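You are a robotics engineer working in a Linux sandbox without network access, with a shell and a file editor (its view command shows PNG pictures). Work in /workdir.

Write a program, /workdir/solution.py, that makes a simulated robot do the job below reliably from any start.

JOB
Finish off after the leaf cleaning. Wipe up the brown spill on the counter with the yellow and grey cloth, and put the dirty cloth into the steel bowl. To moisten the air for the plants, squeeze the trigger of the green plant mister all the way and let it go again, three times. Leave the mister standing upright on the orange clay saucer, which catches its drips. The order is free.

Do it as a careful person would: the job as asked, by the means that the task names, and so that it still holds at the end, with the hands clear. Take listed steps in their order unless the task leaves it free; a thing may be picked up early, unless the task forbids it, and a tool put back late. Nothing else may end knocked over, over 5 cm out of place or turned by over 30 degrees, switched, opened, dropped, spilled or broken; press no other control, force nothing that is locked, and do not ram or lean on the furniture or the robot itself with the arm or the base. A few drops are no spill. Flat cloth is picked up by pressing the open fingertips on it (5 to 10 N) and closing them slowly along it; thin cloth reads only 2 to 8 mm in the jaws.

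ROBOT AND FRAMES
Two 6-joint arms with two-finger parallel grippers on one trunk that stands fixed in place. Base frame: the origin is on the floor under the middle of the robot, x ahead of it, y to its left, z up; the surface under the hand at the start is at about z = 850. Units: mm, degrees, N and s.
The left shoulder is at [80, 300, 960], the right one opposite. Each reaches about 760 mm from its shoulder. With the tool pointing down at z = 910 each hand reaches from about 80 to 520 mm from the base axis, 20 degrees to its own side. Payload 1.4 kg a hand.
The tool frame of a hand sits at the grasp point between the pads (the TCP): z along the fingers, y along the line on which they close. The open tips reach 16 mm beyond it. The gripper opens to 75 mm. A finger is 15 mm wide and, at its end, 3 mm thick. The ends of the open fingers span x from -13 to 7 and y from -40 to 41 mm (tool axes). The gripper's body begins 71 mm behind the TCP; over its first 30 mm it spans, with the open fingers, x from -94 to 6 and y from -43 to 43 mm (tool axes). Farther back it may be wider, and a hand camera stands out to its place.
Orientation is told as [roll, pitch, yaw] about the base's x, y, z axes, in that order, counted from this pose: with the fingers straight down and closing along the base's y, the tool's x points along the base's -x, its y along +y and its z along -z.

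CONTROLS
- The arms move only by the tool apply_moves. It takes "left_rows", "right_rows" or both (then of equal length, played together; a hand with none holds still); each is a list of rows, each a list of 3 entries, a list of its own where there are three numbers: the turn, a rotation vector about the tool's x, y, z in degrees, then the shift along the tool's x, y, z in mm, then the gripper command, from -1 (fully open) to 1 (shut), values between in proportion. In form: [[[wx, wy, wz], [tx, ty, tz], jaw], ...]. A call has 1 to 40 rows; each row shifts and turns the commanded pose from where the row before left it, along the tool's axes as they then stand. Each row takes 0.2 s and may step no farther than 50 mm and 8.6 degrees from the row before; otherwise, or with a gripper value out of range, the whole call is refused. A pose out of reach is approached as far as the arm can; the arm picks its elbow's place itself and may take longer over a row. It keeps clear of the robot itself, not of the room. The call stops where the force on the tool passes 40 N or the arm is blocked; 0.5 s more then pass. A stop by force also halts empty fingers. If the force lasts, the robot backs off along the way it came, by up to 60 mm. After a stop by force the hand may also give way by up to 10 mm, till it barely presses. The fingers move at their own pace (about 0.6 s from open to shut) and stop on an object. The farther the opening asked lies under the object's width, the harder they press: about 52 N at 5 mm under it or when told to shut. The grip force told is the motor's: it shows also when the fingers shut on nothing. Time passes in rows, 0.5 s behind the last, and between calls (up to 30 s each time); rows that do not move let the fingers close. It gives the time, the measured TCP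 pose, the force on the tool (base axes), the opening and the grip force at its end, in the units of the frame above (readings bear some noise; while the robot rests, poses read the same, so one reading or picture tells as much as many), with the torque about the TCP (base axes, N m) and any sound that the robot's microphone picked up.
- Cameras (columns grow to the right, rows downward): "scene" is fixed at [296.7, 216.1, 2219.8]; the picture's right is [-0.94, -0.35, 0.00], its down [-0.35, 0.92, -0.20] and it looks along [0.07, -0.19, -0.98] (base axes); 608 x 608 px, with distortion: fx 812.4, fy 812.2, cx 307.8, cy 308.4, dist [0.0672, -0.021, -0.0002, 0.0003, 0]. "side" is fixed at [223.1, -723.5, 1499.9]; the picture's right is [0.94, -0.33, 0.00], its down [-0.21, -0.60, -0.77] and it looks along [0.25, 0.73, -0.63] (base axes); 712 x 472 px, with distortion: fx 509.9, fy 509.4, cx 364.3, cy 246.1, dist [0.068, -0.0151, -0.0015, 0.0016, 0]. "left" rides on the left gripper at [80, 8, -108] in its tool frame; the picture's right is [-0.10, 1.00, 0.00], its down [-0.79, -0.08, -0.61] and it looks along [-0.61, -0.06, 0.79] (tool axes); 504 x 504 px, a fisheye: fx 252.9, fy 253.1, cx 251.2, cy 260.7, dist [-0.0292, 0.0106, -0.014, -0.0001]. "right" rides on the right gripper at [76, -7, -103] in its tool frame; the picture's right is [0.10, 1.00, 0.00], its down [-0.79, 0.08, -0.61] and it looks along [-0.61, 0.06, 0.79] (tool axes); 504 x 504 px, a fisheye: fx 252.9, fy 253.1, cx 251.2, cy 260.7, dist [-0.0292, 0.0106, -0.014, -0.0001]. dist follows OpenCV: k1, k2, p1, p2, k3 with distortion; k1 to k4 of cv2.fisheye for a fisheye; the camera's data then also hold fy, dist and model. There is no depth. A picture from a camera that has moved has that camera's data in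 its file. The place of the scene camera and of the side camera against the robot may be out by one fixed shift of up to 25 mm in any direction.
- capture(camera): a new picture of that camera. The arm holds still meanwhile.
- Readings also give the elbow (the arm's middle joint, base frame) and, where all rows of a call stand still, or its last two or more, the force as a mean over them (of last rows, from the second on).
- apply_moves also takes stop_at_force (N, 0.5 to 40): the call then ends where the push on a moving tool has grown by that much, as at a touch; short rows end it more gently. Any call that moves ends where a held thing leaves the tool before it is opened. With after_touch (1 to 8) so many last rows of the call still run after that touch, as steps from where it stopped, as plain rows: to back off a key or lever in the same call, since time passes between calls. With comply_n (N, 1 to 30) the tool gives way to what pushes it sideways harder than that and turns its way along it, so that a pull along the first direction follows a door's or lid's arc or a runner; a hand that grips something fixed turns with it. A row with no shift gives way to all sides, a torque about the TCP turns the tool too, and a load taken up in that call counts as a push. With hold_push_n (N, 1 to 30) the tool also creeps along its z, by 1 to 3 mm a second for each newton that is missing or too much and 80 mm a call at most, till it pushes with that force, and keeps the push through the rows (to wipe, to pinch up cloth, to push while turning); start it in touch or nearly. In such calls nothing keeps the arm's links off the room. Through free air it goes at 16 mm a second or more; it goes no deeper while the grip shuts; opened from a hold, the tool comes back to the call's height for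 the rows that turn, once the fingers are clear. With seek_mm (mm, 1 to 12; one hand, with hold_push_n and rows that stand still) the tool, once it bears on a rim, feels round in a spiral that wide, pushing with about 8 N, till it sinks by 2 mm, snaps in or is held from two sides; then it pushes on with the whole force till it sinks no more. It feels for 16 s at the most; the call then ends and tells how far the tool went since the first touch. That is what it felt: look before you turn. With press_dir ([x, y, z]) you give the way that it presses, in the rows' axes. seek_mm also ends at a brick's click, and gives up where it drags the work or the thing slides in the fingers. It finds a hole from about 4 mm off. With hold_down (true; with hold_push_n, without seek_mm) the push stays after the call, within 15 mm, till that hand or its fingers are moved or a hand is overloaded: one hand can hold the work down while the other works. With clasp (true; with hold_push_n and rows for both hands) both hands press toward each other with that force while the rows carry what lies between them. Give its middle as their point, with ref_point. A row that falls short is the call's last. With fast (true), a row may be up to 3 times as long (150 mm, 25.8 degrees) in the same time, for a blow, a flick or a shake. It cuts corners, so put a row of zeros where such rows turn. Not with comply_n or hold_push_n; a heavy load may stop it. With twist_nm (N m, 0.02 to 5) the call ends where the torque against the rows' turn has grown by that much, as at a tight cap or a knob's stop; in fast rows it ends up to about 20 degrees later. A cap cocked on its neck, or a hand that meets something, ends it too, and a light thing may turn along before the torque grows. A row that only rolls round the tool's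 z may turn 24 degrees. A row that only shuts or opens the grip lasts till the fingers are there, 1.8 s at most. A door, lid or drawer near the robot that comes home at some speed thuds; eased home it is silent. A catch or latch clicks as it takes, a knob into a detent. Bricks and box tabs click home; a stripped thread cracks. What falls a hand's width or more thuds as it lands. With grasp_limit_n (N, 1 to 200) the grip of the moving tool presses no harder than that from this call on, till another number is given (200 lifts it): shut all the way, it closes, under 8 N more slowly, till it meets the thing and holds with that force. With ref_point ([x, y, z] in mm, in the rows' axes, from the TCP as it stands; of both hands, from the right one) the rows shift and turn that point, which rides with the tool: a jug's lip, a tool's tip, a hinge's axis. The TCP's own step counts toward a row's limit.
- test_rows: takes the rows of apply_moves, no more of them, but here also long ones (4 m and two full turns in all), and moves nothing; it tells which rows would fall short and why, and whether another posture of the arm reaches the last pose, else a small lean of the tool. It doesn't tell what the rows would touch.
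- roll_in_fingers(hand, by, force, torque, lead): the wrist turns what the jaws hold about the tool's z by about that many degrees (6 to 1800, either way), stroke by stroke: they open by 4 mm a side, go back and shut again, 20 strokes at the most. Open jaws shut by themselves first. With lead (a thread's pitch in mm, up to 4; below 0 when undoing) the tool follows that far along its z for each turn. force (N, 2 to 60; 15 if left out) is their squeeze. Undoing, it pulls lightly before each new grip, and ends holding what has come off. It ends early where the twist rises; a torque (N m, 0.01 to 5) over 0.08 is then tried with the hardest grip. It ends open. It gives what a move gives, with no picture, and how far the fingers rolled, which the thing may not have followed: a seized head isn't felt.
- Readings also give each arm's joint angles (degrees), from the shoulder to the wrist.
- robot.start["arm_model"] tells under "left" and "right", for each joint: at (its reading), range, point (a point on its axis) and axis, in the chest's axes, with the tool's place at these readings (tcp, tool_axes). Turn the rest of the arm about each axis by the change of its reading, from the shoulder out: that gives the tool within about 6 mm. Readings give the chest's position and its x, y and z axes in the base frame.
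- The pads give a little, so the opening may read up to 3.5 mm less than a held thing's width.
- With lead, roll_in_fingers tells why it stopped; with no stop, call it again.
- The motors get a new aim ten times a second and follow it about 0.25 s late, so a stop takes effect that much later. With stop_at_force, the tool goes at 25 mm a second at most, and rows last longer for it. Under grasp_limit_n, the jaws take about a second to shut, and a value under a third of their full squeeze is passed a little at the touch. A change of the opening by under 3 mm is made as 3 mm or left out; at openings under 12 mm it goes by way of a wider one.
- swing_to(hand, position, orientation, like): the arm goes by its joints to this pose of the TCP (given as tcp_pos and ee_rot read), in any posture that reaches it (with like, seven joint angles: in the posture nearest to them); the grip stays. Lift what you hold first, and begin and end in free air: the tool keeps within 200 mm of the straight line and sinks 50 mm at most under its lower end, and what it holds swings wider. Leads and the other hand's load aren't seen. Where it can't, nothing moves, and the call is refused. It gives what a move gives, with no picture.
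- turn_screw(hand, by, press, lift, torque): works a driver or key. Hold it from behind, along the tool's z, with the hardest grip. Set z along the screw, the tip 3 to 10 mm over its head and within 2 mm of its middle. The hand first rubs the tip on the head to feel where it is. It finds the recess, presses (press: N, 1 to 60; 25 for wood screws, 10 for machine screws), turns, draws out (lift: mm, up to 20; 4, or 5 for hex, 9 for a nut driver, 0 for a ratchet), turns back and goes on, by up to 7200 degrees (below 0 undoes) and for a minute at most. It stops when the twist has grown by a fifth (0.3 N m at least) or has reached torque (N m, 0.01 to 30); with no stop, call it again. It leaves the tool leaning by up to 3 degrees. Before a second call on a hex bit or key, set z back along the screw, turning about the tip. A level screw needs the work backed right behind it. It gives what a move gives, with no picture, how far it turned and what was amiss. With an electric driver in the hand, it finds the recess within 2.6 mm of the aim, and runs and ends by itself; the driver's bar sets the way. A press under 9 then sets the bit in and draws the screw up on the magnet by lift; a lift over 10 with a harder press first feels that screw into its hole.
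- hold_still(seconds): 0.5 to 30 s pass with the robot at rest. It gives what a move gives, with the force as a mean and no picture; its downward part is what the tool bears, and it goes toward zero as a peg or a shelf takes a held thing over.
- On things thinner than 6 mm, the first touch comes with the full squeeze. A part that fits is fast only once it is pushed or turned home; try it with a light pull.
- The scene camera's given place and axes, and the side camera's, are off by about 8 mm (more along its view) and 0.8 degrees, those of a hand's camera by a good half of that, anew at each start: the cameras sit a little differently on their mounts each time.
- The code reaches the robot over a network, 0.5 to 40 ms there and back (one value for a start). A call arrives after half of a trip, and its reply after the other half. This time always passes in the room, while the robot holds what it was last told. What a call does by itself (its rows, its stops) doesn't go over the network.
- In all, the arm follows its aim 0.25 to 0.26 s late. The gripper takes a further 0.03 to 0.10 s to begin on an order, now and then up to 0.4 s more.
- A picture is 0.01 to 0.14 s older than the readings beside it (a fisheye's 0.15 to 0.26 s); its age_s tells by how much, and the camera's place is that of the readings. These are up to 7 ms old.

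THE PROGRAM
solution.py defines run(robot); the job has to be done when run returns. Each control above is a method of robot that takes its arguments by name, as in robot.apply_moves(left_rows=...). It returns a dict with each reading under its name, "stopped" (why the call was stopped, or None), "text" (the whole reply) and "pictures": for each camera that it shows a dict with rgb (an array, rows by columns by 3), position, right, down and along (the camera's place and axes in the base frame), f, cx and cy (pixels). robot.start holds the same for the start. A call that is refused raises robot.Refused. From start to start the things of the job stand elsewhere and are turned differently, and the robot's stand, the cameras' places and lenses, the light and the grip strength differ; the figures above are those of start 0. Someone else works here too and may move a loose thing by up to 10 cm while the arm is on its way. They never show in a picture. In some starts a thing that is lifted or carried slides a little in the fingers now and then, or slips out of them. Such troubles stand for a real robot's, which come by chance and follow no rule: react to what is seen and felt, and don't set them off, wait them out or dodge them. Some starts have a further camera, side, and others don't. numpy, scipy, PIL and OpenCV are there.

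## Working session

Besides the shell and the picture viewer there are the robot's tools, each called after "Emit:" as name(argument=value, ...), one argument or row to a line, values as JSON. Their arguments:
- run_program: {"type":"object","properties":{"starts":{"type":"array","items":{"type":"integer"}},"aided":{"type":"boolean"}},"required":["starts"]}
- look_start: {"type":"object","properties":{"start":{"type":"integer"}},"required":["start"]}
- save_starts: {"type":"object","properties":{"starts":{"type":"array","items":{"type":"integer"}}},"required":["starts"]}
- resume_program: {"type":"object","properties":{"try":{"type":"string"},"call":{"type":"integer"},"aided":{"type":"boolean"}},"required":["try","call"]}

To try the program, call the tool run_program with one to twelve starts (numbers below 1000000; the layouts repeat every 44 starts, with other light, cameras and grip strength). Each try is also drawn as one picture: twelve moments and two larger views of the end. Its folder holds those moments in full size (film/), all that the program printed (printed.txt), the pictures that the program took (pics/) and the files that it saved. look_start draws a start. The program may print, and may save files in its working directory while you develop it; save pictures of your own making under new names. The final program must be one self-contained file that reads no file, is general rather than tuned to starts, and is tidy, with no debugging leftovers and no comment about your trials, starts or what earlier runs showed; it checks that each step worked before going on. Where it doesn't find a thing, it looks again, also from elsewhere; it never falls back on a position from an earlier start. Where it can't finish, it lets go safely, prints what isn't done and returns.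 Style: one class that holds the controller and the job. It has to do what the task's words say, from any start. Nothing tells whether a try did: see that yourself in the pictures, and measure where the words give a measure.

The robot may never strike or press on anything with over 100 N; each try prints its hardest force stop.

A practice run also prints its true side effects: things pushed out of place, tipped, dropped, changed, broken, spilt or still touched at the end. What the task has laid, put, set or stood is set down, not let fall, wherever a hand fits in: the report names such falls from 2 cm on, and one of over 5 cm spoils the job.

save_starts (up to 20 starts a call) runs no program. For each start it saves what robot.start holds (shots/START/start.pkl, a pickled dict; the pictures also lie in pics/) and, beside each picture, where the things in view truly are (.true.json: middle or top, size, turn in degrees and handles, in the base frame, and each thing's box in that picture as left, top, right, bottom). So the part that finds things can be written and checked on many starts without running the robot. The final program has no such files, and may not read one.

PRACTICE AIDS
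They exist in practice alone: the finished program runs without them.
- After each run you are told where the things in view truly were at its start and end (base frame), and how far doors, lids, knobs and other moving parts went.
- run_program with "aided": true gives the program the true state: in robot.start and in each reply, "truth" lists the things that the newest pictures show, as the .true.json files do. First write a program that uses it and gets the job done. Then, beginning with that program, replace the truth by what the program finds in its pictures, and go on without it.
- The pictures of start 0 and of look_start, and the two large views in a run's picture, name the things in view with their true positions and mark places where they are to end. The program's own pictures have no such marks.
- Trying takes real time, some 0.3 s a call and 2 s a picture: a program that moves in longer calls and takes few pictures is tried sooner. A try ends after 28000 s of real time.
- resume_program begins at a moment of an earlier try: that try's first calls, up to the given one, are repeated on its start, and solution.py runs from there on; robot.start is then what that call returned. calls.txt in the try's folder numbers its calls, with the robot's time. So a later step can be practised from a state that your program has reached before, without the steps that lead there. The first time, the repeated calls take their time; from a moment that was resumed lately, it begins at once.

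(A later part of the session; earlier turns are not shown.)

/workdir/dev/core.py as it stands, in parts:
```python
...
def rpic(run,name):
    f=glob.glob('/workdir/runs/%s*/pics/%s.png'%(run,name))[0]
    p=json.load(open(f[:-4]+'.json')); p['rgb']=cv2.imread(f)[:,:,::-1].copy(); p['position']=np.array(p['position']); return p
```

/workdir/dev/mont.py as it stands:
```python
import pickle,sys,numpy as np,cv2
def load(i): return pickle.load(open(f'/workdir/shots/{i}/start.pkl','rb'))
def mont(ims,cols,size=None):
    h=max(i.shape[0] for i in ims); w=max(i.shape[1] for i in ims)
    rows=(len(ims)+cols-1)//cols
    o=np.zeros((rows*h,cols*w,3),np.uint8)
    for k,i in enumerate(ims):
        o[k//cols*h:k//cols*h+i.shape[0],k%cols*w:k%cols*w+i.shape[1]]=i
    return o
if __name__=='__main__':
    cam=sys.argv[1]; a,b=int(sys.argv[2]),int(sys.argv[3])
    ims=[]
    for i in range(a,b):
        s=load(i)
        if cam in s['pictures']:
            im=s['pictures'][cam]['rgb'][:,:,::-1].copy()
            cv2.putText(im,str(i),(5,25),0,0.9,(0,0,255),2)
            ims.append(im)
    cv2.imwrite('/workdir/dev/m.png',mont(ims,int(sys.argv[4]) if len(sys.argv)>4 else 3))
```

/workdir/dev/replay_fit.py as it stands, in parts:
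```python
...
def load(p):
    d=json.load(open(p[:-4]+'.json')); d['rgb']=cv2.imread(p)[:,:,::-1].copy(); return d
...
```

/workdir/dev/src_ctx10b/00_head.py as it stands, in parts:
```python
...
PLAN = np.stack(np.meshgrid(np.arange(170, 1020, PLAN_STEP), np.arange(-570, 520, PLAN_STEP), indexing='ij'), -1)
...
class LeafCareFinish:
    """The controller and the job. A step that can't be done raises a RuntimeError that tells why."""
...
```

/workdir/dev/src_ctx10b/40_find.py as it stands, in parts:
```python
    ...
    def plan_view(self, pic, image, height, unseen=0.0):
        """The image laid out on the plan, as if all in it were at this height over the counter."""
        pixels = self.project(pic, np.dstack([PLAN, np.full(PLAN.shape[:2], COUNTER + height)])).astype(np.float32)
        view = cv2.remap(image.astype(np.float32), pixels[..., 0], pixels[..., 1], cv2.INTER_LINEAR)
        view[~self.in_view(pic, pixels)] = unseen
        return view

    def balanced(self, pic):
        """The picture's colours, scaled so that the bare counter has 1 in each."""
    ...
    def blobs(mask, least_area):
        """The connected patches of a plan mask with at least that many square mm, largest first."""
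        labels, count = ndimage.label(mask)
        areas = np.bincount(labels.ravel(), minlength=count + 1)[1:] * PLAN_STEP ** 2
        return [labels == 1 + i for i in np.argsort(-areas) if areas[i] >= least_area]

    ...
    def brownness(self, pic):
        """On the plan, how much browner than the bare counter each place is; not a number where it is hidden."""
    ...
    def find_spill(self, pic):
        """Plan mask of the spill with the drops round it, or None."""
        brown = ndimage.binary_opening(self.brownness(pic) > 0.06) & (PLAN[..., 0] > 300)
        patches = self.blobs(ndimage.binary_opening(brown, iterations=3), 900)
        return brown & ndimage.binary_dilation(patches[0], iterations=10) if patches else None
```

View /workdir/dev/m.png

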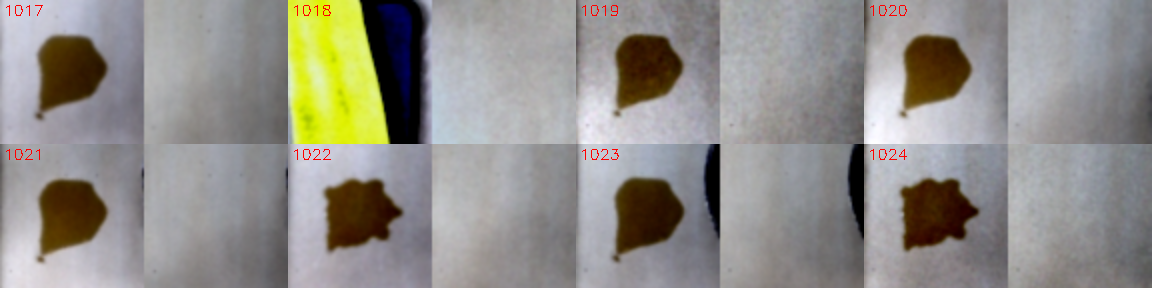

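Emit:
run_program(
  starts=[1025,1026,1027,1028,1029,1030,1031,1033],
)

```text
start 1025: the program ran to its end; ended at 200 s after 154 calls; force stops 0; side effects: none; picture: runs/050_start1025/film.png
truly, at the start (base frame, mm): microfibre cloth middle [457.0, 140.0, 856.0], its own corners [[582.0, 62.0, 853.0], [598.0, 129.0, 858.0], [346.0, 79.0, 859.0], [323.0, 67.0, 854.0]], 57% lying open; steel mixing bowl middle [453.0, -245.0, 912.0], turned 2.0 degrees; trigger of the mister middle [660.0, 29.0, 1030.0], turned to -0.0 degrees (shut 0.0, open 20.0); plant mister middle [660.0, -10.0, 931.0], turned -90.0 degrees; plant saucer middle [723.0, -169.0, 864.0], turned -134.0 degrees; mid-height leaf at the front of the middle plant middle [543.0, 401.0, 1011.0], turned to 0.0 degrees (shut 0.0, open 55.0); low leaf at the front right of the left plant middle [380.0, 559.0, 952.0], turned to 0.5 degrees (shut 0.0, open 55.0); dark leaf of the left plant middle [501.0, 513.0, 1040.0], turned to 0.8 degrees (shut 0.0, open 55.0); largest low leaf at the front of the middle plant middle [560.0, 436.0, 988.0], turned to 0.0 degrees (shut 0.0, open 55.0); wilted leaf middle [608.0, 370.0, 975.0], turned -90.0 degrees; mid-height leaf at the front right of the left pla middle [439.0, 581.0, 1027.0], turned to 0.0 degrees (shut 0.0, open 55.0); high leaf at the front of the middle plant middle [569.0, 471.0, 1029.0], turned to 0.1 degrees (shut 0.0, open 55.0); stalk of the mid-height leaf at the front of the m middle [595.0, 429.0, 1003.0], turned to 0.1 degrees (shut 0.0, open -45.0); second largest low leaf at the front of the middle middle [578.0, 463.0, 982.0], turned to -0.0 degrees (shut 0.0, open 55.0); mid-height leaf at the front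 right of the middle p middle [624.0, 360.0, 1004.0], turned to 0.3 degrees (shut 0.0, open 55.0); stalk of the largest low leaf at the front of the  middle [602.0, 438.0, 979.0], turned to 0.0 degrees (shut 0.0, open -45.0)
truly, at the end (base frame, mm): microfibre cloth middle [425.0, -249.0, 891.0], its own corners [[408.0, -298.0, 873.0], [419.0, -275.0, 858.0], [400.0, -196.0, 884.0], [417.0, -216.0, 858.0]], 17% lying open; steel mixing bowl middle [453.0, -245.0, 912.0], turned 2.0 degrees; trigger of the mister middle [717.0, -134.0, 1038.0], turned to -0.0 degrees (shut 0.0, open 20.0); plant mister middle [711.0, -172.0, 939.0], turned -98.0 degrees; plant saucer middle [723.0, -169.0, 864.0], turned -134.0 degrees; dark leaf of the left plant middle [501.0, 513.0, 1040.0], turned to 0.8 degrees (shut 0.0, open 55.0); low leaf at the front right of the left plant middle [380.0, 559.0, 952.0], turned to 0.5 degrees (shut 0.0, open 55.0); mid-height leaf at the front of the middle plant middle [543.0, 401.0, 1011.0], turned to 0.0 degrees (shut 0.0, open 55.0); mid-height leaf at the front right of the left pla middle [439.0, 581.0, 1027.0], turned to 0.0 degrees (shut 0.0, open 55.0); smaller high leaf at the front of the left plant middle [386.0, 633.0, 1077.0], turned to 0.1 degrees (shut 0.0, open 55.0); high leaf at the front of the middle plant middle [569.0, 471.0, 1029.0], turned to 0.1 degrees (shut 0.0, open 55.0); wilted leaf middle [608.0, 370.0, 975.0], turned -90.0 degrees; second largest low leaf at the front of the middle middle [578.0, 463.0, 982.0], turned to -0.0 degrees (shut 0.0, open 55.0); stalk of the mid-height leaf at the front of the m middle [595.0, 429.0, 1003.0], turned to 0.1 degrees (shut 0.0, open -45.0); stalk of the low leaf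 at the front right of the le middle [472.0, 614.0, 985.0], turned to 0.2 degrees (shut 0.0, open -45.0); stalk of the largest low leaf at the front of the  middle [602.0, 438.0, 979.0], turned to 0.0 degrees (shut 0.0, open -45.0)
truly, parts that move: trigger of the mister turns from 0 (shut) to 20 (open) degrees: -0 at the start, -0 to 20 on the way, -0 at the end; mid-height leaf at the front of the middle plant turns from 0 (shut) to 55 (open) degrees: 0 at the start, 0 to 0 on the way, 0 at the end; low leaf at the front right of the left plant turns from 0 (shut) to 55 (open) degrees: 0.5 at the start, 0.5 to 0.5 on the way, 0.5 at the end; dark leaf of the left plant turns from 0 (shut) to 55 (open) degrees: 0.8 at the start, 0.8 to 0.8 on the way, 0.8 at the end; largest low leaf at the front of the middle plant turns from 0 (shut) to 55 (open) degrees: 0 at the start, 0 to 0 on the way, 0 at the end; mid-height leaf at the front right of the left pla turns from 0 (shut) to 55 (open) degrees: 0 at the start, 0 to 0 on the way, 0 at the end; high leaf at the front of the middle plant turns from 0 (shut) to 55 (open) degrees: 0.1 at the start, 0.1 to 0.1 on the way, 0.1 at the end; stalk of the mid-height leaf at the front of the m turns from 0 (shut) to -45 (open) degrees: 0.1 at the start, 0.1 to 0.1 on the way, 0.1 at the end

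start 1026: the program ran to its end; ended at 204 s after 150 calls; force stops 0; side effects: none; picture: runs/050_start1026/film.png
truly, at the start (base frame, mm): microfibre cloth middle [457.0, 190.0, 856.0], its own corners [[582.0, 112.0, 853.0], [598.0, 179.0, 858.0], [346.0, 129.0, 859.0], [323.0, 117.0, 854.0]], 57% lying open; steel mixing bowl middle [402.0, -201.0, 912.0], turned 95.0 degrees; trigger of the mister middle [660.0, 79.0, 1030.0], turned to -0.0 degrees (shut 0.0, open 20.0); plant mister middle [660.0, 40.0, 931.0], turned -90.0 degrees; plant saucer middle [655.0, -154.0, 864.0], turned 15.0 degrees; mid-height leaf at the front of the middle plant middle [543.0, 451.0, 1011.0], turned to 0.0 degrees (shut 0.0, open 55.0); wilted leaf middle [608.0, 420.0, 975.0], turned -90.0 degrees; largest low leaf at the front of the middle plant middle [560.0, 486.0, 988.0], turned to 0.0 degrees (shut 0.0, open 55.0); mid-height leaf at the front right of the middle p middle [624.0, 410.0, 1004.0], turned to 0.3 degrees (shut 0.0, open 55.0); long leaf of the back plant middle [630.0, 280.0, 1054.0], turned to 0.4 degrees (shut 0.0, open 55.0); stalk of the mid-height leaf at the front of the m middle [595.0, 479.0, 1003.0], turned to 0.1 degrees (shut 0.0, open -45.0); stalk of the largest low leaf at the front of the  middle [602.0, 488.0, 979.0], turned to 0.0 degrees (shut 0.0, open -45.0); second largest low leaf at the front of the middle middle [578.0, 513.0, 982.0], turned to -0.0 degrees (shut 0.0, open 55.0); smallest low leaf at the front of the middle plant middle [621.0, 470.0, 984.0], turned to 0.0 degrees (shut 0.0, open 55.0); stalk of the mid-height leaf at the front right of middle [635.0, 451.0, 989.0], turned to 0.0 degrees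 (shut 0.0, open -45.0); stalk of the smallest low leaf at the front of the middle [631.0, 478.0, 973.0], turned to -0.0 degrees (shut 0.0, open 45.0)
truly, at the end (base frame, mm): microfibre cloth middle [381.0, -205.0, 889.0], its own corners [[370.0, -212.0, 856.0], [382.0, -267.0, 874.0], [309.0, -211.0, 903.0], [352.0, -204.0, 858.0]], 18% lying open; steel mixing bowl middle [402.0, -201.0, 912.0], turned 95.0 degrees; trigger of the mister middle [684.0, -122.0, 1038.0], turned to -0.0 degrees (shut 0.0, open 20.0); plant mister middle [661.0, -153.0, 939.0], turned -126.0 degrees; plant saucer middle [655.0, -154.0, 864.0], turned 15.0 degrees; wilted leaf middle [608.0, 420.0, 975.0], turned -90.0 degrees; mid-height leaf at the front right of the middle p middle [624.0, 410.0, 1004.0], turned to 0.3 degrees (shut 0.0, open 55.0); long leaf of the back plant middle [630.0, 280.0, 1054.0], turned to 0.4 degrees (shut 0.0, open 55.0); larger mid-height leaf at the front left of the ba middle [672.0, 370.0, 1028.0], turned to 0.1 degrees (shut 0.0, open 55.0); silver dragon alocasia in the purple pot middle [655.0, 485.0, 912.0], turned -90.0 degrees; stalk of the long leaf of the back plant middle [722.0, 287.0, 1033.0], turned to 0.1 degrees (shut 0.0, open -45.0); low leaf at the front of the back plant middle [718.0, 320.0, 951.0], turned to 0.0 degrees (shut 0.0, open 55.0); stalk of the larger mid-height leaf at the front l middle [739.0, 321.0, 1000.0], turned to 0.3 degrees (shut 0.0, open -45.0); stalk of the low leaf at the front of the back pla middle [751.0, 305.0, 987.0], turned to -0.0 degrees (shut 0.0, open -45.0)
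truly, parts that move: trigger of the mister turns from 0 (shut) to 20 (open) degrees: -0 at the start, -0 to 20 on the way, -0 at the end; mid-height leaf at the front of the middle plant turns from 0 (shut) to 55 (open) degrees: 0 at the start, 0 to 0 on the way, 0 at the end; largest low leaf at the front of the middle plant turns from 0 (shut) to 55 (open) degrees: 0 at the start, 0 to 0 on the way, 0 at the end; mid-height leaf at the front right of the middle p turns from 0 (shut) to 55 (open) degrees: 0.3 at the start, 0.3 to 0.3 on the way, 0.3 at the end; long leaf of the back plant turns from 0 (shut) to 55 (open) degrees: 0.4 at the start, 0.4 to 0.4 on the way, 0.4 at the end; stalk of the mid-height leaf at the front of the m turns from 0 (shut) to -45 (open) degrees: 0.1 at the start, 0.1 to 0.1 on the way, 0.1 at the end; stalk of the largest low leaf at the front of the  turns from 0 (shut) to -45 (open) degrees: 0 at the start, 0 to 0 on the way, 0 at the end; second largest low leaf at the front of the middle turns from 0 (shut) to 55 (open) degrees: -0 at the start, -0 to -0 on the way, -0 at the end

start 1027: the program ran to its end; ended at 220 s after 155 calls; force stops 0; side effects: none; picture: runs/050_start1027/film.png
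truly, at the start (base frame, mm): microfibre cloth middle [457.0, 90.0, 856.0], its own corners [[582.0, 12.0, 853.0], [598.0, 79.0, 858.0], [346.0, 29.0, 859.0], [323.0, 17.0, 854.0]], 57% lying open; steel mixing bowl middle [462.0, -311.0, 912.0], turned 86.0 degrees; trigger of the mister middle [660.0, -21.0, 1030.0], turned to -0.0 degrees (shut 0.0, open 20.0); plant mister middle [660.0, -60.0, 931.0], turned -90.0 degrees; plant saucer middle [819.0, -245.0, 864.0], turned 41.0 degrees; low leaf at the front right of the left plant middle [380.0, 509.0, 952.0], turned to 0.5 degrees (shut 0.0, open 55.0); mid-height leaf at the front of the middle plant middle [543.0, 351.0, 1011.0], turned to 0.0 degrees (shut 0.0, open 55.0); dark leaf of the left plant middle [501.0, 463.0, 1040.0], turned to 0.8 degrees (shut 0.0, open 55.0); mid-height leaf at the front right of the left pla middle [439.0, 531.0, 1027.0], turned to 0.0 degrees (shut 0.0, open 55.0); largest low leaf at the front of the middle plant middle [560.0, 386.0, 988.0], turned to 0.0 degrees (shut 0.0, open 55.0); high leaf at the front of the middle plant middle [569.0, 421.0, 1029.0], turned to 0.1 degrees (shut 0.0, open 55.0); wilted leaf middle [608.0, 320.0, 975.0], turned -90.0 degrees; smaller high leaf at the front of the left plant middle [386.0, 583.0, 1077.0], turned to 0.1 degrees (shut 0.0, open 55.0); second largest low leaf at the front of the middle middle [578.0, 413.0, 982.0], turned to -0.0 degrees (shut 0.0, open 55.0); stalk of the mid-height leaf at the front of the m middle [595.0, 379.0, 1003.0], turned to 0.1 degrees (shut 0.0, open -45.0); stalk of the largest low leaf at the front of the  middle [602.0, 388.0, 979.0], turned to 0.0 degrees (shut 0.0, open -45.0)
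truly, at the end (base frame, mm): microfibre cloth middle [442.0, -297.0, 886.0], its own corners [[391.0, -319.0, 877.0], [427.0, -335.0, 857.0], [428.0, -270.0, 858.0], [422.0, -279.0, 858.0]], 19% lying open; steel mixing bowl middle [462.0, -311.0, 912.0], turned 86.0 degrees; trigger of the mister middle [804.0, -205.0, 1038.0], turned to -0.0 degrees (shut 0.0, open 20.0); plant mister middle [808.0, -244.0, 939.0], turned -84.0 degrees; plant saucer middle [819.0, -245.0, 864.0], turned 42.0 degrees; low leaf at the front right of the left plant middle [380.0, 509.0, 952.0], turned to 0.5 degrees (shut 0.0, open 55.0); mid-height leaf at the front right of the left pla middle [439.0, 531.0, 1027.0], turned to 0.0 degrees (shut 0.0, open 55.0); dark leaf of the left plant middle [501.0, 463.0, 1040.0], turned to 0.8 degrees (shut 0.0, open 55.0); smaller high leaf at the front of the left plant middle [386.0, 583.0, 1077.0], turned to 0.1 degrees (shut 0.0, open 55.0); mid-height leaf at the front of the middle plant middle [543.0, 351.0, 1011.0], turned to 0.0 degrees (shut 0.0, open 55.0); largest low leaf at the front of the middle plant middle [560.0, 386.0, 988.0], turned to 0.0 degrees (shut 0.0, open 55.0); high leaf at the front of the middle plant middle [569.0, 421.0, 1029.0], turned to 0.1 degrees (shut 0.0, open 55.0); larger high leaf at the front of the left plant middle [472.0, 588.0, 1076.0], turned to 0.3 degrees (shut 0.0, open 55.0); stalk of the smaller high leaf at the front of the middle [476.0, 593.0, 1037.0], turned to 0.1 degrees (shut 0.0, open -45.0); second largest low leaf at the front of the middle middle [578.0, 413.0, 982.0], turned to -0.0 degrees (shut 0.0, open 55.0); stalk of the mid-height leaf at the front of the m middle [595.0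, 379.0, 1003.0], turned to 0.1 degrees (shut 0.0, open -45.0)
truly, parts that move: trigger of the mister turns from 0 (shut) to 20 (open) degrees: -0 at the start, -0 to 20 on the way, -0 at the end; low leaf at the front right of the left plant turns from 0 (shut) to 55 (open) degrees: 0.5 at the start, 0.5 to 0.5 on the way, 0.5 at the end; mid-height leaf at the front of the middle plant turns from 0 (shut) to 55 (open) degrees: 0 at the start, 0 to 0 on the way, 0 at the end; dark leaf of the left plant turns from 0 (shut) to 55 (open) degrees: 0.8 at the start, 0.8 to 0.8 on the way, 0.8 at the end; mid-height leaf at the front right of the left pla turns from 0 (shut) to 55 (open) degrees: 0 at the start, 0 to 0 on the way, 0 at the end; largest low leaf at the front of the middle plant turns from 0 (shut) to 55 (open) degrees: 0 at the start, 0 to 0 on the way, 0 at the end; high leaf at the front of the middle plant turns from 0 (shut) to 55 (open) degrees: 0.1 at the start, 0.1 to 0.1 on the way, 0.1 at the end; smaller high leaf at the front of the left plant turns from 0 (shut) to 55 (open) degrees: 0.1 at the start, 0.1 to 0.1 on the way, 0.1 at the end

start 1028: the program ran to its end; ended at 201 s after 150 calls; force stops 0; side effects: none; picture: runs/050_start1028/film.png
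truly, at the start (base frame, mm): microfibre cloth middle [457.0, 190.0, 856.0], its own corners [[582.0, 112.0, 853.0], [598.0, 179.0, 858.0], [346.0, 129.0, 859.0], [323.0, 117.0, 854.0]], 57% lying open; steel mixing bowl middle [425.0, -195.0, 912.0], turned -4.0 degrees; trigger of the mister middle [660.0, 79.0, 1030.0], turned to -0.0 degrees (shut 0.0, open 20.0); plant mister middle [660.0, 40.0, 931.0], turned -90.0 degrees; plant saucer middle [797.0, -94.0, 864.0], turned 81.0 degrees; mid-height leaf at the front of the middle plant middle [543.0, 451.0, 1011.0], turned to 0.0 degrees (shut 0.0, open 55.0); wilted leaf middle [608.0, 420.0, 975.0], turned -90.0 degrees; largest low leaf at the front of the middle plant middle [560.0, 486.0, 988.0], turned to 0.0 degrees (shut 0.0, open 55.0); mid-height leaf at the front right of the middle p middle [624.0, 410.0, 1004.0], turned to 0.3 degrees (shut 0.0, open 55.0); long leaf of the back plant middle [630.0, 280.0, 1054.0], turned to 0.4 degrees (shut 0.0, open 55.0); stalk of the mid-height leaf at the front of the m middle [595.0, 479.0, 1003.0], turned to 0.1 degrees (shut 0.0, open -45.0); stalk of the largest low leaf at the front of the  middle [602.0, 488.0, 979.0], turned to 0.0 degrees (shut 0.0, open -45.0); second largest low leaf at the front of the middle middle [578.0, 513.0, 982.0], turned to -0.0 degrees (shut 0.0, open 55.0); smallest low leaf at the front of the middle plant middle [621.0, 470.0, 984.0], turned to 0.0 degrees (shut 0.0, open 55.0); stalk of the mid-height leaf at the front right of middle [635.0, 451.0, 989.0], turned to 0.0 degrees (shut 0.0, open -45.0); stalk of the smallest low leaf at the front of the middle [631.0, 478.0, 973.0], turned to -0.0 degrees (shut 0.0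, open 45.0)
truly, at the end (base frame, mm): microfibre cloth middle [405.0, -199.0, 886.0], its own corners [[381.0, -220.0, 857.0], [417.0, -202.0, 856.0], [342.0, -150.0, 908.0], [375.0, -160.0, 865.0]], 17% lying open; steel mixing bowl middle [425.0, -195.0, 912.0], turned -5.0 degrees; trigger of the mister middle [777.0, -56.0, 1038.0], turned to -0.0 degrees (shut 0.0, open 20.0); plant mister middle [782.0, -95.0, 939.0], turned -83.0 degrees; plant saucer middle [797.0, -94.0, 864.0], turned 81.0 degrees; mid-height leaf at the front of the middle plant middle [543.0, 451.0, 1011.0], turned to 0.0 degrees (shut 0.0, open 55.0); dark leaf of the left plant middle [501.0, 563.0, 1040.0], turned to 0.8 degrees (shut 0.0, open 55.0); low leaf at the front right of the left plant middle [380.0, 609.0, 952.0], turned to 0.5 degrees (shut 0.0, open 55.0); mid-height leaf at the front right of the left pla middle [439.0, 631.0, 1027.0], turned to 0.0 degrees (shut 0.0, open 55.0); high leaf at the front of the middle plant middle [569.0, 521.0, 1029.0], turned to 0.1 degrees (shut 0.0, open 55.0); wilted leaf middle [608.0, 420.0, 975.0], turned -90.0 degrees; stalk of the mid-height leaf at the front of the m middle [595.0, 479.0, 1003.0], turned to 0.1 degrees (shut 0.0, open -45.0); second largest low leaf at the front of the middle middle [578.0, 513.0, 982.0], turned to -0.0 degrees (shut 0.0, open 55.0); mid-height leaf at the front right of the middle p middle [624.0, 410.0, 1004.0], turned to 0.3 degrees (shut 0.0, open 55.0); long leaf of the back plant middle [630.0, 280.0, 1054.0], turned to 0.4 degrees (shut 0.0, open 55.0); stalk of the largest low leaf at the front of the  middle [602.0, 488.0, 979.0], turned to 0.0 degrees (shut 0.0, open -45.0)
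truly, parts that move: trigger of the mister turns from 0 (shut) to 20 (open) degrees: -0 at the start, -0 to 20 on the way, -0 at the end; mid-height leaf at the front of the middle plant turns from 0 (shut) to 55 (open) degrees: 0 at the start, 0 to 0 on the way, 0 at the end; largest low leaf at the front of the middle plant turns from 0 (shut) to 55 (open) degrees: 0 at the start, 0 to 0 on the way, 0 at the end; mid-height leaf at the front right of the middle p turns from 0 (shut) to 55 (open) degrees: 0.3 at the start, 0.3 to 0.3 on the way, 0.3 at the end; long leaf of the back plant turns from 0 (shut) to 55 (open) degrees: 0.4 at the start, 0.4 to 0.4 on the way, 0.4 at the end; stalk of the mid-height leaf at the front of the m turns from 0 (shut) to -45 (open) degrees: 0.1 at the start, 0.1 to 0.1 on the way, 0.1 at the end; stalk of the largest low leaf at the front of the  turns from 0 (shut) to -45 (open) degrees: 0 at the start, 0 to 0 on the way, 0 at the end; second largest low leaf at the front of the middle turns from 0 (shut) to 55 (open) degrees: -0 at the start, -0 to -0 on the way, -0 at the end

start 1029: the program ran to its end; ended at 199 s after 148 calls; force stops 0; side effects: none; picture: runs/050_start1029/film.png
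truly, at the start (base frame, mm): microfibre cloth middle [457.0, 190.0, 856.0], its own corners [[582.0, 112.0, 853.0], [598.0, 179.0, 858.0], [346.0, 129.0, 859.0], [323.0, 117.0, 854.0]], 57% lying open; steel mixing bowl middle [423.0, -198.0, 912.0], turned -90.0 degrees; trigger of the mister middle [660.0, 79.0, 1030.0], turned to -0.0 degrees (shut 0.0, open 20.0); plant mister middle [660.0, 40.0, 931.0], turned -90.0 degrees; plant saucer middle [788.0, -163.0, 864.0], turned 65.0 degrees; mid-height leaf at the front of the middle plant middle [543.0, 451.0, 1011.0], turned to 0.0 degrees (shut 0.0, open 55.0); wilted leaf middle [608.0, 420.0, 975.0], turned -90.0 degrees; largest low leaf at the front of the middle plant middle [560.0, 486.0, 988.0], turned to 0.0 degrees (shut 0.0, open 55.0); mid-height leaf at the front right of the middle p middle [624.0, 410.0, 1004.0], turned to 0.3 degrees (shut 0.0, open 55.0); long leaf of the back plant middle [630.0, 280.0, 1054.0], turned to 0.4 degrees (shut 0.0, open 55.0); stalk of the mid-height leaf at the front of the m middle [595.0, 479.0, 1003.0], turned to 0.1 degrees (shut 0.0, open -45.0); stalk of the largest low leaf at the front of the  middle [602.0, 488.0, 979.0], turned to 0.0 degrees (shut 0.0, open -45.0); second largest low leaf at the front of the middle middle [578.0, 513.0, 982.0], turned to -0.0 degrees (shut 0.0, open 55.0); smallest low leaf at the front of the middle plant middle [621.0, 470.0, 984.0], turned to 0.0 degrees (shut 0.0, open 55.0); stalk of the mid-height leaf at the front right of middle [635.0, 451.0, 989.0], turned to 0.0 degrees (shut 0.0, open -45.0); stalk of the smallest low leaf at the front of the middle [631.0, 478.0, 973.0], turned to -0.0 degrees (shut 0.0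, open 45.0)
truly, at the end (base frame, mm): microfibre cloth middle [413.0, -196.0, 883.0], its own corners [[429.0, -246.0, 857.0], [422.0, -210.0, 857.0], [343.0, -154.0, 895.0], [344.0, -180.0, 885.0]], 18% lying open; steel mixing bowl middle [423.0, -198.0, 912.0], turned -90.0 degrees; trigger of the mister middle [784.0, -130.0, 1038.0], turned to -0.0 degrees (shut 0.0, open 20.0); plant mister middle [787.0, -169.0, 939.0], turned -85.0 degrees; plant saucer middle [788.0, -163.0, 864.0], turned 65.0 degrees; mid-height leaf at the front of the middle plant middle [543.0, 451.0, 1011.0], turned to 0.0 degrees (shut 0.0, open 55.0); dark leaf of the left plant middle [501.0, 563.0, 1040.0], turned to 0.8 degrees (shut 0.0, open 55.0); low leaf at the front right of the left plant middle [380.0, 609.0, 952.0], turned to 0.5 degrees (shut 0.0, open 55.0); mid-height leaf at the front right of the left pla middle [439.0, 631.0, 1027.0], turned to 0.0 degrees (shut 0.0, open 55.0); wilted leaf middle [608.0, 420.0, 975.0], turned -90.0 degrees; high leaf at the front of the middle plant middle [569.0, 521.0, 1029.0], turned to 0.1 degrees (shut 0.0, open 55.0); stalk of the mid-height leaf at the front of the m middle [595.0, 479.0, 1003.0], turned to 0.1 degrees (shut 0.0, open -45.0); second largest low leaf at the front of the middle middle [578.0, 513.0, 982.0], turned to -0.0 degrees (shut 0.0, open 55.0); mid-height leaf at the front right of the middle p middle [624.0, 410.0, 1004.0], turned to 0.3 degrees (shut 0.0, open 55.0); smaller high leaf at the front of the left plant middle [386.0, 683.0, 1077.0], turned to 0.1 degrees (shut 0.0, open 55.0); long leaf of the back plant middle [630.0, 280.0, 1054.0], turned to 0.4 degrees (shut 0.0, open 55.0)
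truly, parts that move: trigger of the mister turns from 0 (shut) to 20 (open) degrees: -0 at the start, -0 to 20 on the way, -0 at the end; mid-height leaf at the front of the middle plant turns from 0 (shut) to 55 (open) degrees: 0 at the start, 0 to 0 on the way, 0 at the end; largest low leaf at the front of the middle plant turns from 0 (shut) to 55 (open) degrees: 0 at the start, 0 to 0 on the way, 0 at the end; mid-height leaf at the front right of the middle p turns from 0 (shut) to 55 (open) degrees: 0.3 at the start, 0.3 to 0.3 on the way, 0.3 at the end; long leaf of the back plant turns from 0 (shut) to 55 (open) degrees: 0.4 at the start, 0.4 to 0.4 on the way, 0.4 at the end; stalk of the mid-height leaf at the front of the m turns from 0 (shut) to -45 (open) degrees: 0.1 at the start, 0.1 to 0.1 on the way, 0.1 at the end; stalk of the largest low leaf at the front of the  turns from 0 (shut) to -45 (open) degrees: 0 at the start, 0 to 0 on the way, 0 at the end; second largest low leaf at the front of the middle turns from 0 (shut) to 55 (open) degrees: -0 at the start, -0 to -0 on the way, -0 at the end

start 1030: the program ran to its end; ended at 215 s after 155 calls; force stops 0; side effects: none; picture: runs/050_start1030/film.png
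truly, at the start (base frame, mm): microfibre cloth middle [457.0, 90.0, 856.0], its own corners [[582.0, 12.0, 853.0], [598.0, 79.0, 858.0], [346.0, 29.0, 859.0], [323.0, 17.0, 854.0]], 57% lying open; steel mixing bowl middle [477.0, -295.0, 912.0], turned -87.0 degrees; trigger of the mister middle [660.0, -21.0, 1030.0], turned to -0.0 degrees (shut 0.0, open 20.0); plant mister middle [660.0, -60.0, 931.0], turned -90.0 degrees; plant saucer middle [830.0, -190.0, 864.0], turned -109.0 degrees; low leaf at the front right of the left plant middle [380.0, 509.0, 952.0], turned to 0.5 degrees (shut 0.0, open 55.0); mid-height leaf at the front of the middle plant middle [543.0, 351.0, 1011.0], turned to 0.0 degrees (shut 0.0, open 55.0); dark leaf of the left plant middle [501.0, 463.0, 1040.0], turned to 0.8 degrees (shut 0.0, open 55.0); mid-height leaf at the front right of the left pla middle [439.0, 531.0, 1027.0], turned to 0.0 degrees (shut 0.0, open 55.0); largest low leaf at the front of the middle plant middle [560.0, 386.0, 988.0], turned to 0.0 degrees (shut 0.0, open 55.0); high leaf at the front of the middle plant middle [569.0, 421.0, 1029.0], turned to 0.1 degrees (shut 0.0, open 55.0); wilted leaf middle [608.0, 320.0, 975.0], turned -90.0 degrees; smaller high leaf at the front of the left plant middle [386.0, 583.0, 1077.0], turned to 0.1 degrees (shut 0.0, open 55.0); second largest low leaf at the front of the middle middle [578.0, 413.0, 982.0], turned to -0.0 degrees (shut 0.0, open 55.0); stalk of the mid-height leaf at the front of the m middle [595.0, 379.0, 1003.0], turned to 0.1 degrees (shut 0.0, open -45.0); stalk of the low leaf at the front right of the le middle [472.0, 564.0, 985.0], turned to 0.2 degrees (shut 0.0, open -45.0)
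truly, at the end (base frame, mm): microfibre cloth middle [454.0, -294.0, 883.0], its own corners [[453.0, -343.0, 858.0], [435.0, -306.0, 861.0], [402.0, -252.0, 897.0], [420.0, -262.0, 868.0]], 21% lying open; steel mixing bowl middle [477.0, -295.0, 912.0], turned -87.0 degrees; trigger of the mister middle [798.0, -152.0, 1038.0], turned to -0.0 degrees (shut 0.0, open 20.0); plant mister middle [811.0, -189.0, 939.0], turned -70.0 degrees; plant saucer middle [830.0, -190.0, 864.0], turned -109.0 degrees; low leaf at the front right of the left plant middle [380.0, 509.0, 952.0], turned to 0.5 degrees (shut 0.0, open 55.0); dark leaf of the left plant middle [501.0, 463.0, 1040.0], turned to 0.8 degrees (shut 0.0, open 55.0); mid-height leaf at the front of the middle plant middle [543.0, 351.0, 1011.0], turned to 0.0 degrees (shut 0.0, open 55.0); largest low leaf at the front of the middle plant middle [560.0, 386.0, 988.0], turned to 0.0 degrees (shut 0.0, open 55.0); high leaf at the front of the middle plant middle [569.0, 421.0, 1029.0], turned to 0.1 degrees (shut 0.0, open 55.0); larger high leaf at the front of the left plant middle [472.0, 588.0, 1076.0], turned to 0.3 degrees (shut 0.0, open 55.0); second largest low leaf at the front of the middle middle [578.0, 413.0, 982.0], turned to -0.0 degrees (shut 0.0, open 55.0); stalk of the mid-height leaf at the front of the m middle [595.0, 379.0, 1003.0], turned to 0.1 degrees (shut 0.0, open -45.0); wilted leaf middle [608.0, 320.0, 975.0], turned -90.0 degrees; stalk of the high leaf at the front of the middle  middle [609.0, 404.0, 1004.0], turned to 0.0 degrees (shut 0.0, open -45.0); stalk of the largest low leaf at the front of the  middle [602.0, 388.0, 979.0], turned to 0.0 degrees (shut 0.0, open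 -45.0)
truly, parts that move: trigger of the mister turns from 0 (shut) to 20 (open) degrees: -0 at the start, -0 to 20 on the way, -0 at the end; low leaf at the front right of the left plant turns from 0 (shut) to 55 (open) degrees: 0.5 at the start, 0.5 to 0.5 on the way, 0.5 at the end; mid-height leaf at the front of the middle plant turns from 0 (shut) to 55 (open) degrees: 0 at the start, 0 to 0 on the way, 0 at the end; dark leaf of the left plant turns from 0 (shut) to 55 (open) degrees: 0.8 at the start, 0.8 to 0.8 on the way, 0.8 at the end; mid-height leaf at the front right of the left pla turns from 0 (shut) to 55 (open) degrees: 0 at the start, 0 to 0 on the way, 0 at the end; largest low leaf at the front of the middle plant turns from 0 (shut) to 55 (open) degrees: 0 at the start, 0 to 0 on the way, 0 at the end; high leaf at the front of the middle plant turns from 0 (shut) to 55 (open) degrees: 0.1 at the start, 0.1 to 0.1 on the way, 0.1 at the end; smaller high leaf at the front of the left plant turns from 0 (shut) to 55 (open) degrees: 0.1 at the start, 0.1 to 0.1 on the way, 0.1 at the end

start 1031: the program ran to its end; ended at 210 s after 152 calls; force stops 0; side effects: none; picture: runs/050_start1031/film.png
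truly, at the start (base frame, mm): microfibre cloth middle [457.0, 190.0, 856.0], its own corners [[582.0, 112.0, 853.0], [598.0, 179.0, 858.0], [346.0, 129.0, 859.0], [323.0, 117.0, 854.0]], 57% lying open; steel mixing bowl middle [450.0, -220.0, 912.0], turned -90.0 degrees; trigger of the mister middle [660.0, 79.0, 1030.0], turned to -0.0 degrees (shut 0.0, open 20.0); plant mister middle [660.0, 40.0, 931.0], turned -90.0 degrees; plant saucer middle [773.0, -150.0, 864.0], turned -107.0 degrees; mid-height leaf at the front of the middle plant middle [543.0, 451.0, 1011.0], turned to 0.0 degrees (shut 0.0, open 55.0); wilted leaf middle [608.0, 420.0, 975.0], turned -90.0 degrees; largest low leaf at the front of the middle plant middle [560.0, 486.0, 988.0], turned to 0.0 degrees (shut 0.0, open 55.0); dark leaf of the left plant middle [501.0, 563.0, 1040.0], turned to 0.8 degrees (shut 0.0, open 55.0); low leaf at the front right of the left plant middle [380.0, 609.0, 952.0], turned to 0.5 degrees (shut 0.0, open 55.0); long leaf of the back plant middle [630.0, 280.0, 1054.0], turned to 0.4 degrees (shut 0.0, open 55.0); mid-height leaf at the front right of the middle p middle [624.0, 410.0, 1004.0], turned to 0.3 degrees (shut 0.0, open 55.0); stalk of the mid-height leaf at the front of the m middle [595.0, 479.0, 1003.0], turned to 0.1 degrees (shut 0.0, open -45.0); high leaf at the front of the middle plant middle [569.0, 521.0, 1029.0], turned to 0.1 degrees (shut 0.0, open 55.0); second largest low leaf at the front of the middle middle [578.0, 513.0, 982.0], turned to -0.0 degrees (shut 0.0, open 55.0); stalk of the largest low leaf at the front of the  middle [602.0, 488.0, 979.0], turned to 0.0 degrees (shut 0.0, open -45.0)
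truly, at the end (base frame, mm): microfibre cloth middle [433.0, -224.0, 884.0], its own corners [[434.0, -259.0, 857.0], [443.0, -214.0, 859.0], [369.0, -267.0, 898.0], [416.0, -238.0, 856.0]], 18% lying open; steel mixing bowl middle [450.0, -220.0, 912.0], turned -90.0 degrees; trigger of the mister middle [761.0, -111.0, 1038.0], turned to -0.0 degrees (shut 0.0, open 20.0); plant mister middle [767.0, -150.0, 939.0], turned -81.0 degrees; plant saucer middle [773.0, -150.0, 864.0], turned -107.0 degrees; mid-height leaf at the front of the middle plant middle [543.0, 451.0, 1011.0], turned to 0.0 degrees (shut 0.0, open 55.0); dark leaf of the left plant middle [501.0, 563.0, 1040.0], turned to 0.8 degrees (shut 0.0, open 55.0); low leaf at the front right of the left plant middle [380.0, 609.0, 952.0], turned to 0.5 degrees (shut 0.0, open 55.0); high leaf at the front of the middle plant middle [569.0, 521.0, 1029.0], turned to 0.1 degrees (shut 0.0, open 55.0); wilted leaf middle [608.0, 420.0, 975.0], turned -90.0 degrees; stalk of the mid-height leaf at the front of the m middle [595.0, 479.0, 1003.0], turned to 0.1 degrees (shut 0.0, open -45.0); mid-height leaf at the front right of the middle p middle [624.0, 410.0, 1004.0], turned to 0.3 degrees (shut 0.0, open 55.0); long leaf of the back plant middle [630.0, 280.0, 1054.0], turned to 0.4 degrees (shut 0.0, open 55.0); stalk of the high leaf at the front of the middle  middle [609.0, 504.0, 1004.0], turned to 0.0 degrees (shut 0.0, open -45.0); high leaf at the front right of the middle plant middle [635.0, 455.0, 1031.0], turned to 0.0 degrees (shut 0.0, open 55.0); smallest low leaf at the front of the middle plant middle [621.0, 470.0, 984.0], turned to 0.0 degrees (shut 0.0, open 55.0)
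truly, parts that move: trigger of the mister turns from 0 (shut) to 20 (open) degrees: -0 at the start, -0 to 20 on the way, -0 at the end; mid-height leaf at the front of the middle plant turns from 0 (shut) to 55 (open) degrees: 0 at the start, 0 to 0 on the way, 0 at the end; largest low leaf at the front of the middle plant turns from 0 (shut) to 55 (open) degrees: 0 at the start, 0 to 0 on the way, 0 at the end; dark leaf of the left plant turns from 0 (shut) to 55 (open) degrees: 0.8 at the start, 0.8 to 0.8 on the way, 0.8 at the end; low leaf at the front right of the left plant turns from 0 (shut) to 55 (open) degrees: 0.5 at the start, 0.5 to 0.5 on the way, 0.5 at the end; long leaf of the back plant turns from 0 (shut) to 55 (open) degrees: 0.4 at the start, 0.4 to 0.4 on the way, 0.4 at the end; mid-height leaf at the front right of the middle p turns from 0 (shut) to 55 (open) degrees: 0.3 at the start, 0.3 to 0.3 on the way, 0.3 at the end; stalk of the mid-height leaf at the front of the m turns from 0 (shut) to -45 (open) degrees: 0.1 at the start, 0.1 to 0.1 on the way, 0.1 at the end

start 1033: the program ran to its end; ended at 206 s after 158 calls; force stops 0; side effects: none; picture: runs/050_start1033/film.png
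truly, at the start (base frame, mm): microfibre cloth middle [457.0, 190.0, 856.0], its own corners [[582.0, 112.0, 853.0], [598.0, 179.0, 858.0], [346.0, 129.0, 859.0], [323.0, 117.0, 854.0]], 57% lying open; steel mixing bowl middle [450.0, -220.0, 912.0], turned -90.0 degrees; trigger of the mister middle [660.0, 79.0, 1030.0], turned to -0.0 degrees (shut 0.0, open 20.0); plant mister middle [660.0, 40.0, 931.0], turned -90.0 degrees; plant saucer middle [761.0, -150.0, 864.0], turned 161.0 degrees; mid-height leaf at the front of the middle plant middle [543.0, 451.0, 1011.0], turned to 0.0 degrees (shut 0.0, open 55.0); wilted leaf middle [608.0, 420.0, 975.0], turned -90.0 degrees; largest low leaf at the front of the middle plant middle [560.0, 486.0, 988.0], turned to 0.0 degrees (shut 0.0, open 55.0); long leaf of the back plant middle [630.0, 280.0, 1054.0], turned to 0.4 degrees (shut 0.0, open 55.0); dark leaf of the left plant middle [501.0, 563.0, 1040.0], turned to 0.8 degrees (shut 0.0, open 55.0); low leaf at the front right of the left plant middle [380.0, 609.0, 952.0], turned to 0.5 degrees (shut 0.0, open 55.0); mid-height leaf at the front right of the middle p middle [624.0, 410.0, 1004.0], turned to 0.3 degrees (shut 0.0, open 55.0); stalk of the mid-height leaf at the front of the m middle [595.0, 479.0, 1003.0], turned to 0.1 degrees (shut 0.0, open -45.0); high leaf at the front of the middle plant middle [569.0, 521.0, 1029.0], turned to 0.1 degrees (shut 0.0, open 55.0); second largest low leaf at the front of the middle middle [578.0, 513.0, 982.0], turned to -0.0 degrees (shut 0.0, open 55.0); stalk of the largest low leaf at the front of the  middle [602.0, 488.0, 979.0], turned to 0.0 degrees (shut 0.0, open -45.0)
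truly, at the end (base frame, mm): microfibre cloth middle [435.0, -219.0, 885.0], its own corners [[424.0, -263.0, 857.0], [423.0, -238.0, 859.0], [366.0, -172.0, 911.0], [401.0, -189.0, 860.0]], 17% lying open; steel mixing bowl middle [450.0, -220.0, 912.0], turned -90.0 degrees; trigger of the mister middle [765.0, -109.0, 1038.0], turned to -0.0 degrees (shut 0.0, open 20.0); plant mister middle [761.0, -148.0, 939.0], turned -96.0 degrees; plant saucer middle [761.0, -150.0, 864.0], turned 162.0 degrees; mid-height leaf at the front of the middle plant middle [543.0, 451.0, 1011.0], turned to 0.0 degrees (shut 0.0, open 55.0); dark leaf of the left plant middle [501.0, 563.0, 1040.0], turned to 0.8 degrees (shut 0.0, open 55.0); low leaf at the front right of the left plant middle [380.0, 609.0, 952.0], turned to 0.5 degrees (shut 0.0, open 55.0); largest low leaf at the front of the middle plant middle [560.0, 486.0, 988.0], turned to 0.0 degrees (shut 0.0, open 55.0); mid-height leaf at the front right of the left pla middle [439.0, 631.0, 1027.0], turned to 0.0 degrees (shut 0.0, open 55.0); wilted leaf middle [608.0, 420.0, 975.0], turned -90.0 degrees; high leaf at the front of the middle plant middle [569.0, 521.0, 1029.0], turned to 0.1 degrees (shut 0.0, open 55.0); stalk of the mid-height leaf at the front of the m middle [595.0, 479.0, 1003.0], turned to 0.1 degrees (shut 0.0, open -45.0); second largest low leaf at the front of the middle middle [578.0, 513.0, 982.0], turned to -0.0 degrees (shut 0.0, open 55.0); mid-height leaf at the front right of the middle p middle [624.0, 410.0, 1004.0], turned to 0.3 degrees (shut 0.0, open 55.0); long leaf of the back plant middle [630.0, 280.0, 1054.0], turned to 0.4 degrees (shut 0.0, open 55.0)
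truly, parts that move: trigger of the mister turns from 0 (shut) to 20 (open) degrees: -0 at the start, -0 to 20 on the way, -0 at the end; mid-height leaf at the front of the middle plant turns from 0 (shut) to 55 (open) degrees: 0 at the start, 0 to 0 on the way, 0 at the end; largest low leaf at the front of the middle plant turns from 0 (shut) to 55 (open) degrees: 0 at the start, 0 to 0 on the way, 0 at the end; long leaf of the back plant turns from 0 (shut) to 55 (open) degrees: 0.4 at the start, 0.4 to 0.4 on the way, 0.4 at the end; dark leaf of the left plant turns from 0 (shut) to 55 (open) degrees: 0.8 at the start, 0.8 to 0.8 on the way, 0.8 at the end; low leaf at the front right of the left plant turns from 0 (shut) to 55 (open) degrees: 0.5 at the start, 0.5 to 0.5 on the way, 0.5 at the end; mid-height leaf at the front right of the middle p turns from 0 (shut) to 55 (open) degrees: 0.3 at the start, 0.3 to 0.3 on the way, 0.3 at the end; stalk of the mid-height leaf at the front of the m turns from 0 (shut) to -45 (open) degrees: 0.1 at the start, 0.1 to 0.1 on the way, 0.1 at the end
```

```bash
cd /workdir && ls runs/049_start1018 runs/049_start1018/pics | head -30; grep -n "spill" runs/049_start1018/notes.txt | head -20; cat dev/core.py | head -40
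```

```text
runs/049_start1018:
calls.txt
film
film.png
fit_01.png
fit_02.png
fit_03.png
fit_04.png
fit_05.png
fit_06.png
fit_07.png
fit_08.png
fit_09.png
fit_10.png
fit_11.png
fit_12.png
fit_13.png
fit_14.png
fit_15.png
fit_16.png
fit_17.png
fit_18.png
log.pkl
notes.txt
pics
printed.txt
solution.py

runs/049_start1018/pics:
000_left.json
88:#122 spill_left -> (0.0 0.0)
import sys,glob; sys.path.insert(0,'/workdir/dev')
from mont import *; from tab import truth
exec(''.join(open(f).read() for f in sorted(glob.glob('/workdir/src/*.py'))))
note=print
np.set_printoptions(precision=1,suppress=True,linewidth=200)
def overlay(J,pic,parts,pose,others=(),S=2,im=None,col=(0,0,255)):
    if im is None: im=cv2.resize(pic['rgb'][:,:,::-1],None,fx=S,fy=S,interpolation=cv2.INTER_CUBIC)
    o,A=pose; pts,_=J.silhouette((pic['position']-o)@A,parts,[(p-o)@A for p in others],2.0)
    for u in J.project(pic,pts@A.T+o): cv2.circle(im,tuple(((u+.5)*S*8-4).astype(int)),5,col,-1,cv2.LINE_AA,3)
    return im
import json
def rpic(run,name):
    f=glob.glob('/workdir/runs/%s*/pics/%s.png'%(run,name))[0]
    p=json.load(open(f[:-4]+'.json')); p['rgb']=cv2.imread(f)[:,:,::-1].copy(); p['position']=np.array(p['position']); return p
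```

View /workdir/runs/049_start1018/film.png

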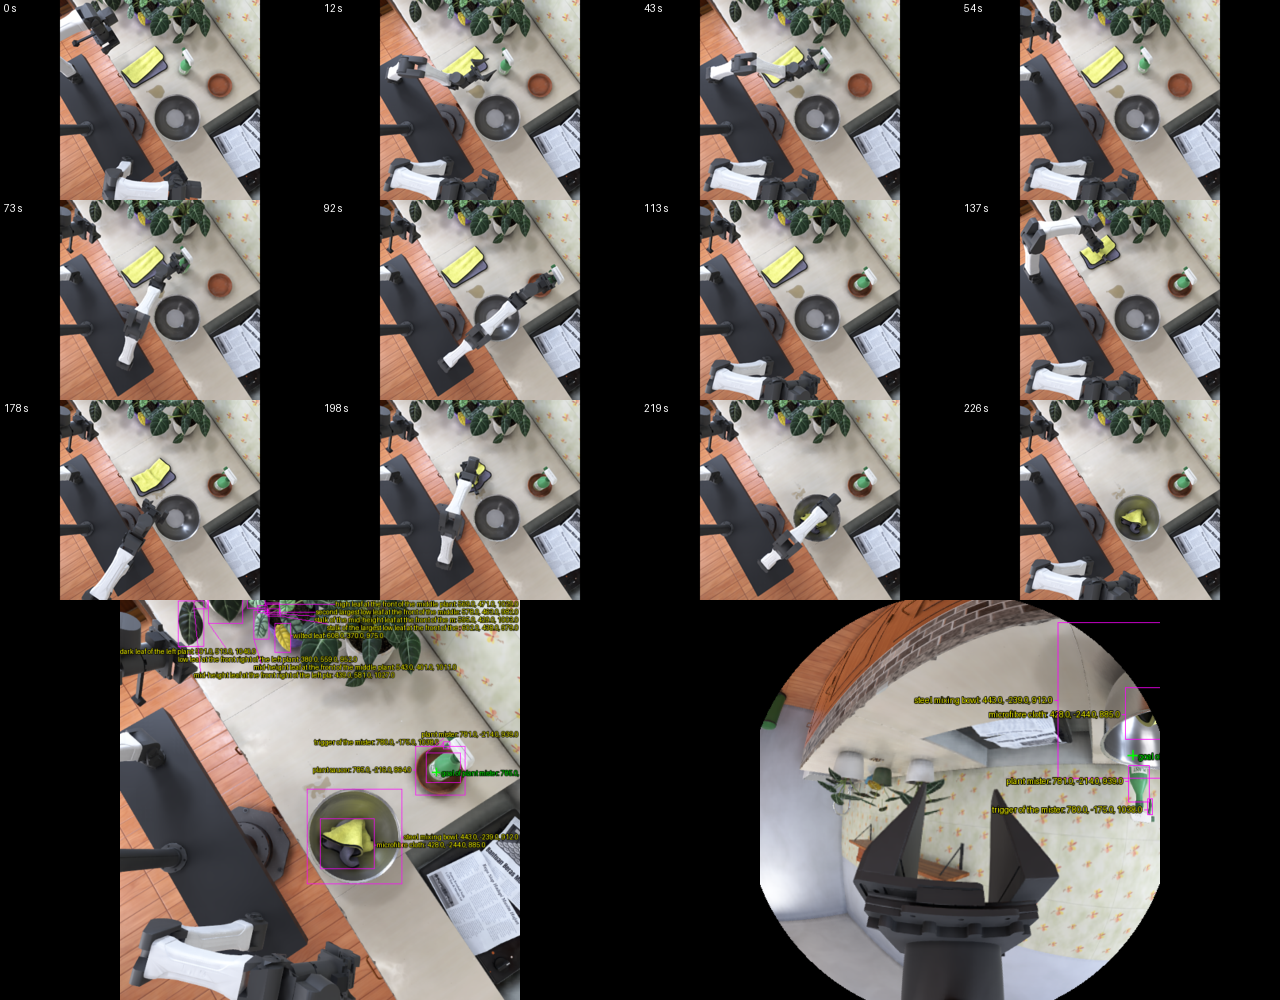

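```bash
cd /workdir && cat > dev/spd.py <<'E'
exec(open('/workdir/dev/core.py').read())
import os
class R: pass
run=sys.argv[1]
d=glob.glob('/workdir/runs/%s*'%run)[0]
fs=sorted(glob.glob(d+'/pics/*scene.png')); run=os.path.basename(d)
r=R(); r.start=load(0); J=LeafCareFinish(r)
a=rpic(run,os.path.basename(fs[1])[:-4])
sp=J.find_spill(a)
pv=J.plan_view(a,a['rgb'],0).astype(np.uint8)
bv=J.plan_view(a,J.balanced(a),0)
b=J.brownness(a)
im2=np.nan_to_num(b*1000,nan=0).clip(0,255).astype(np.uint8); im2=np.dstack([im2]*3); im2[np.isnan(b)]=(80,0,0)
im3=pv.copy(); im3[sp]=(255,0,0)
print('spill mask mean rgb',pv[sp].mean(0),bv[sp].mean(0), sp.sum()*6.25, PLAN[sp].mean(0))
brown = ndimage.binary_opening(b > 0.06) & (PLAN[..., 0] > 300)
for p in J.blobs(ndimage.binary_opening(brown, iterations=3), 900): print(p.sum()*6.25, PLAN[p].mean(0), pv[p].mean(0), (100*bv[p].mean(0)))
cv2.imwrite('/workdir/dev/m.png',np.hstack([x[::-1,::-1,::-1] for x in (pv,im2,im3)]))
E
python dev/spd.py 049_start1018
```

```text
spill mask mean rgb [251.8 251.8 173.7] [1.1 1.2 0.9] 6087.5 [519.9 141.1]
4806.25 [515.  137.8] [252.2 252.2 174.9] [113.5 116.9  87.6]
4700.0 [454.1 -29.6] [177.  161.9 131.8] [80.3 75.6 66.6]
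1168.75 [554.9 201.9] [253.7 253.7 178.4] [114.9 118.3  89.8]
```

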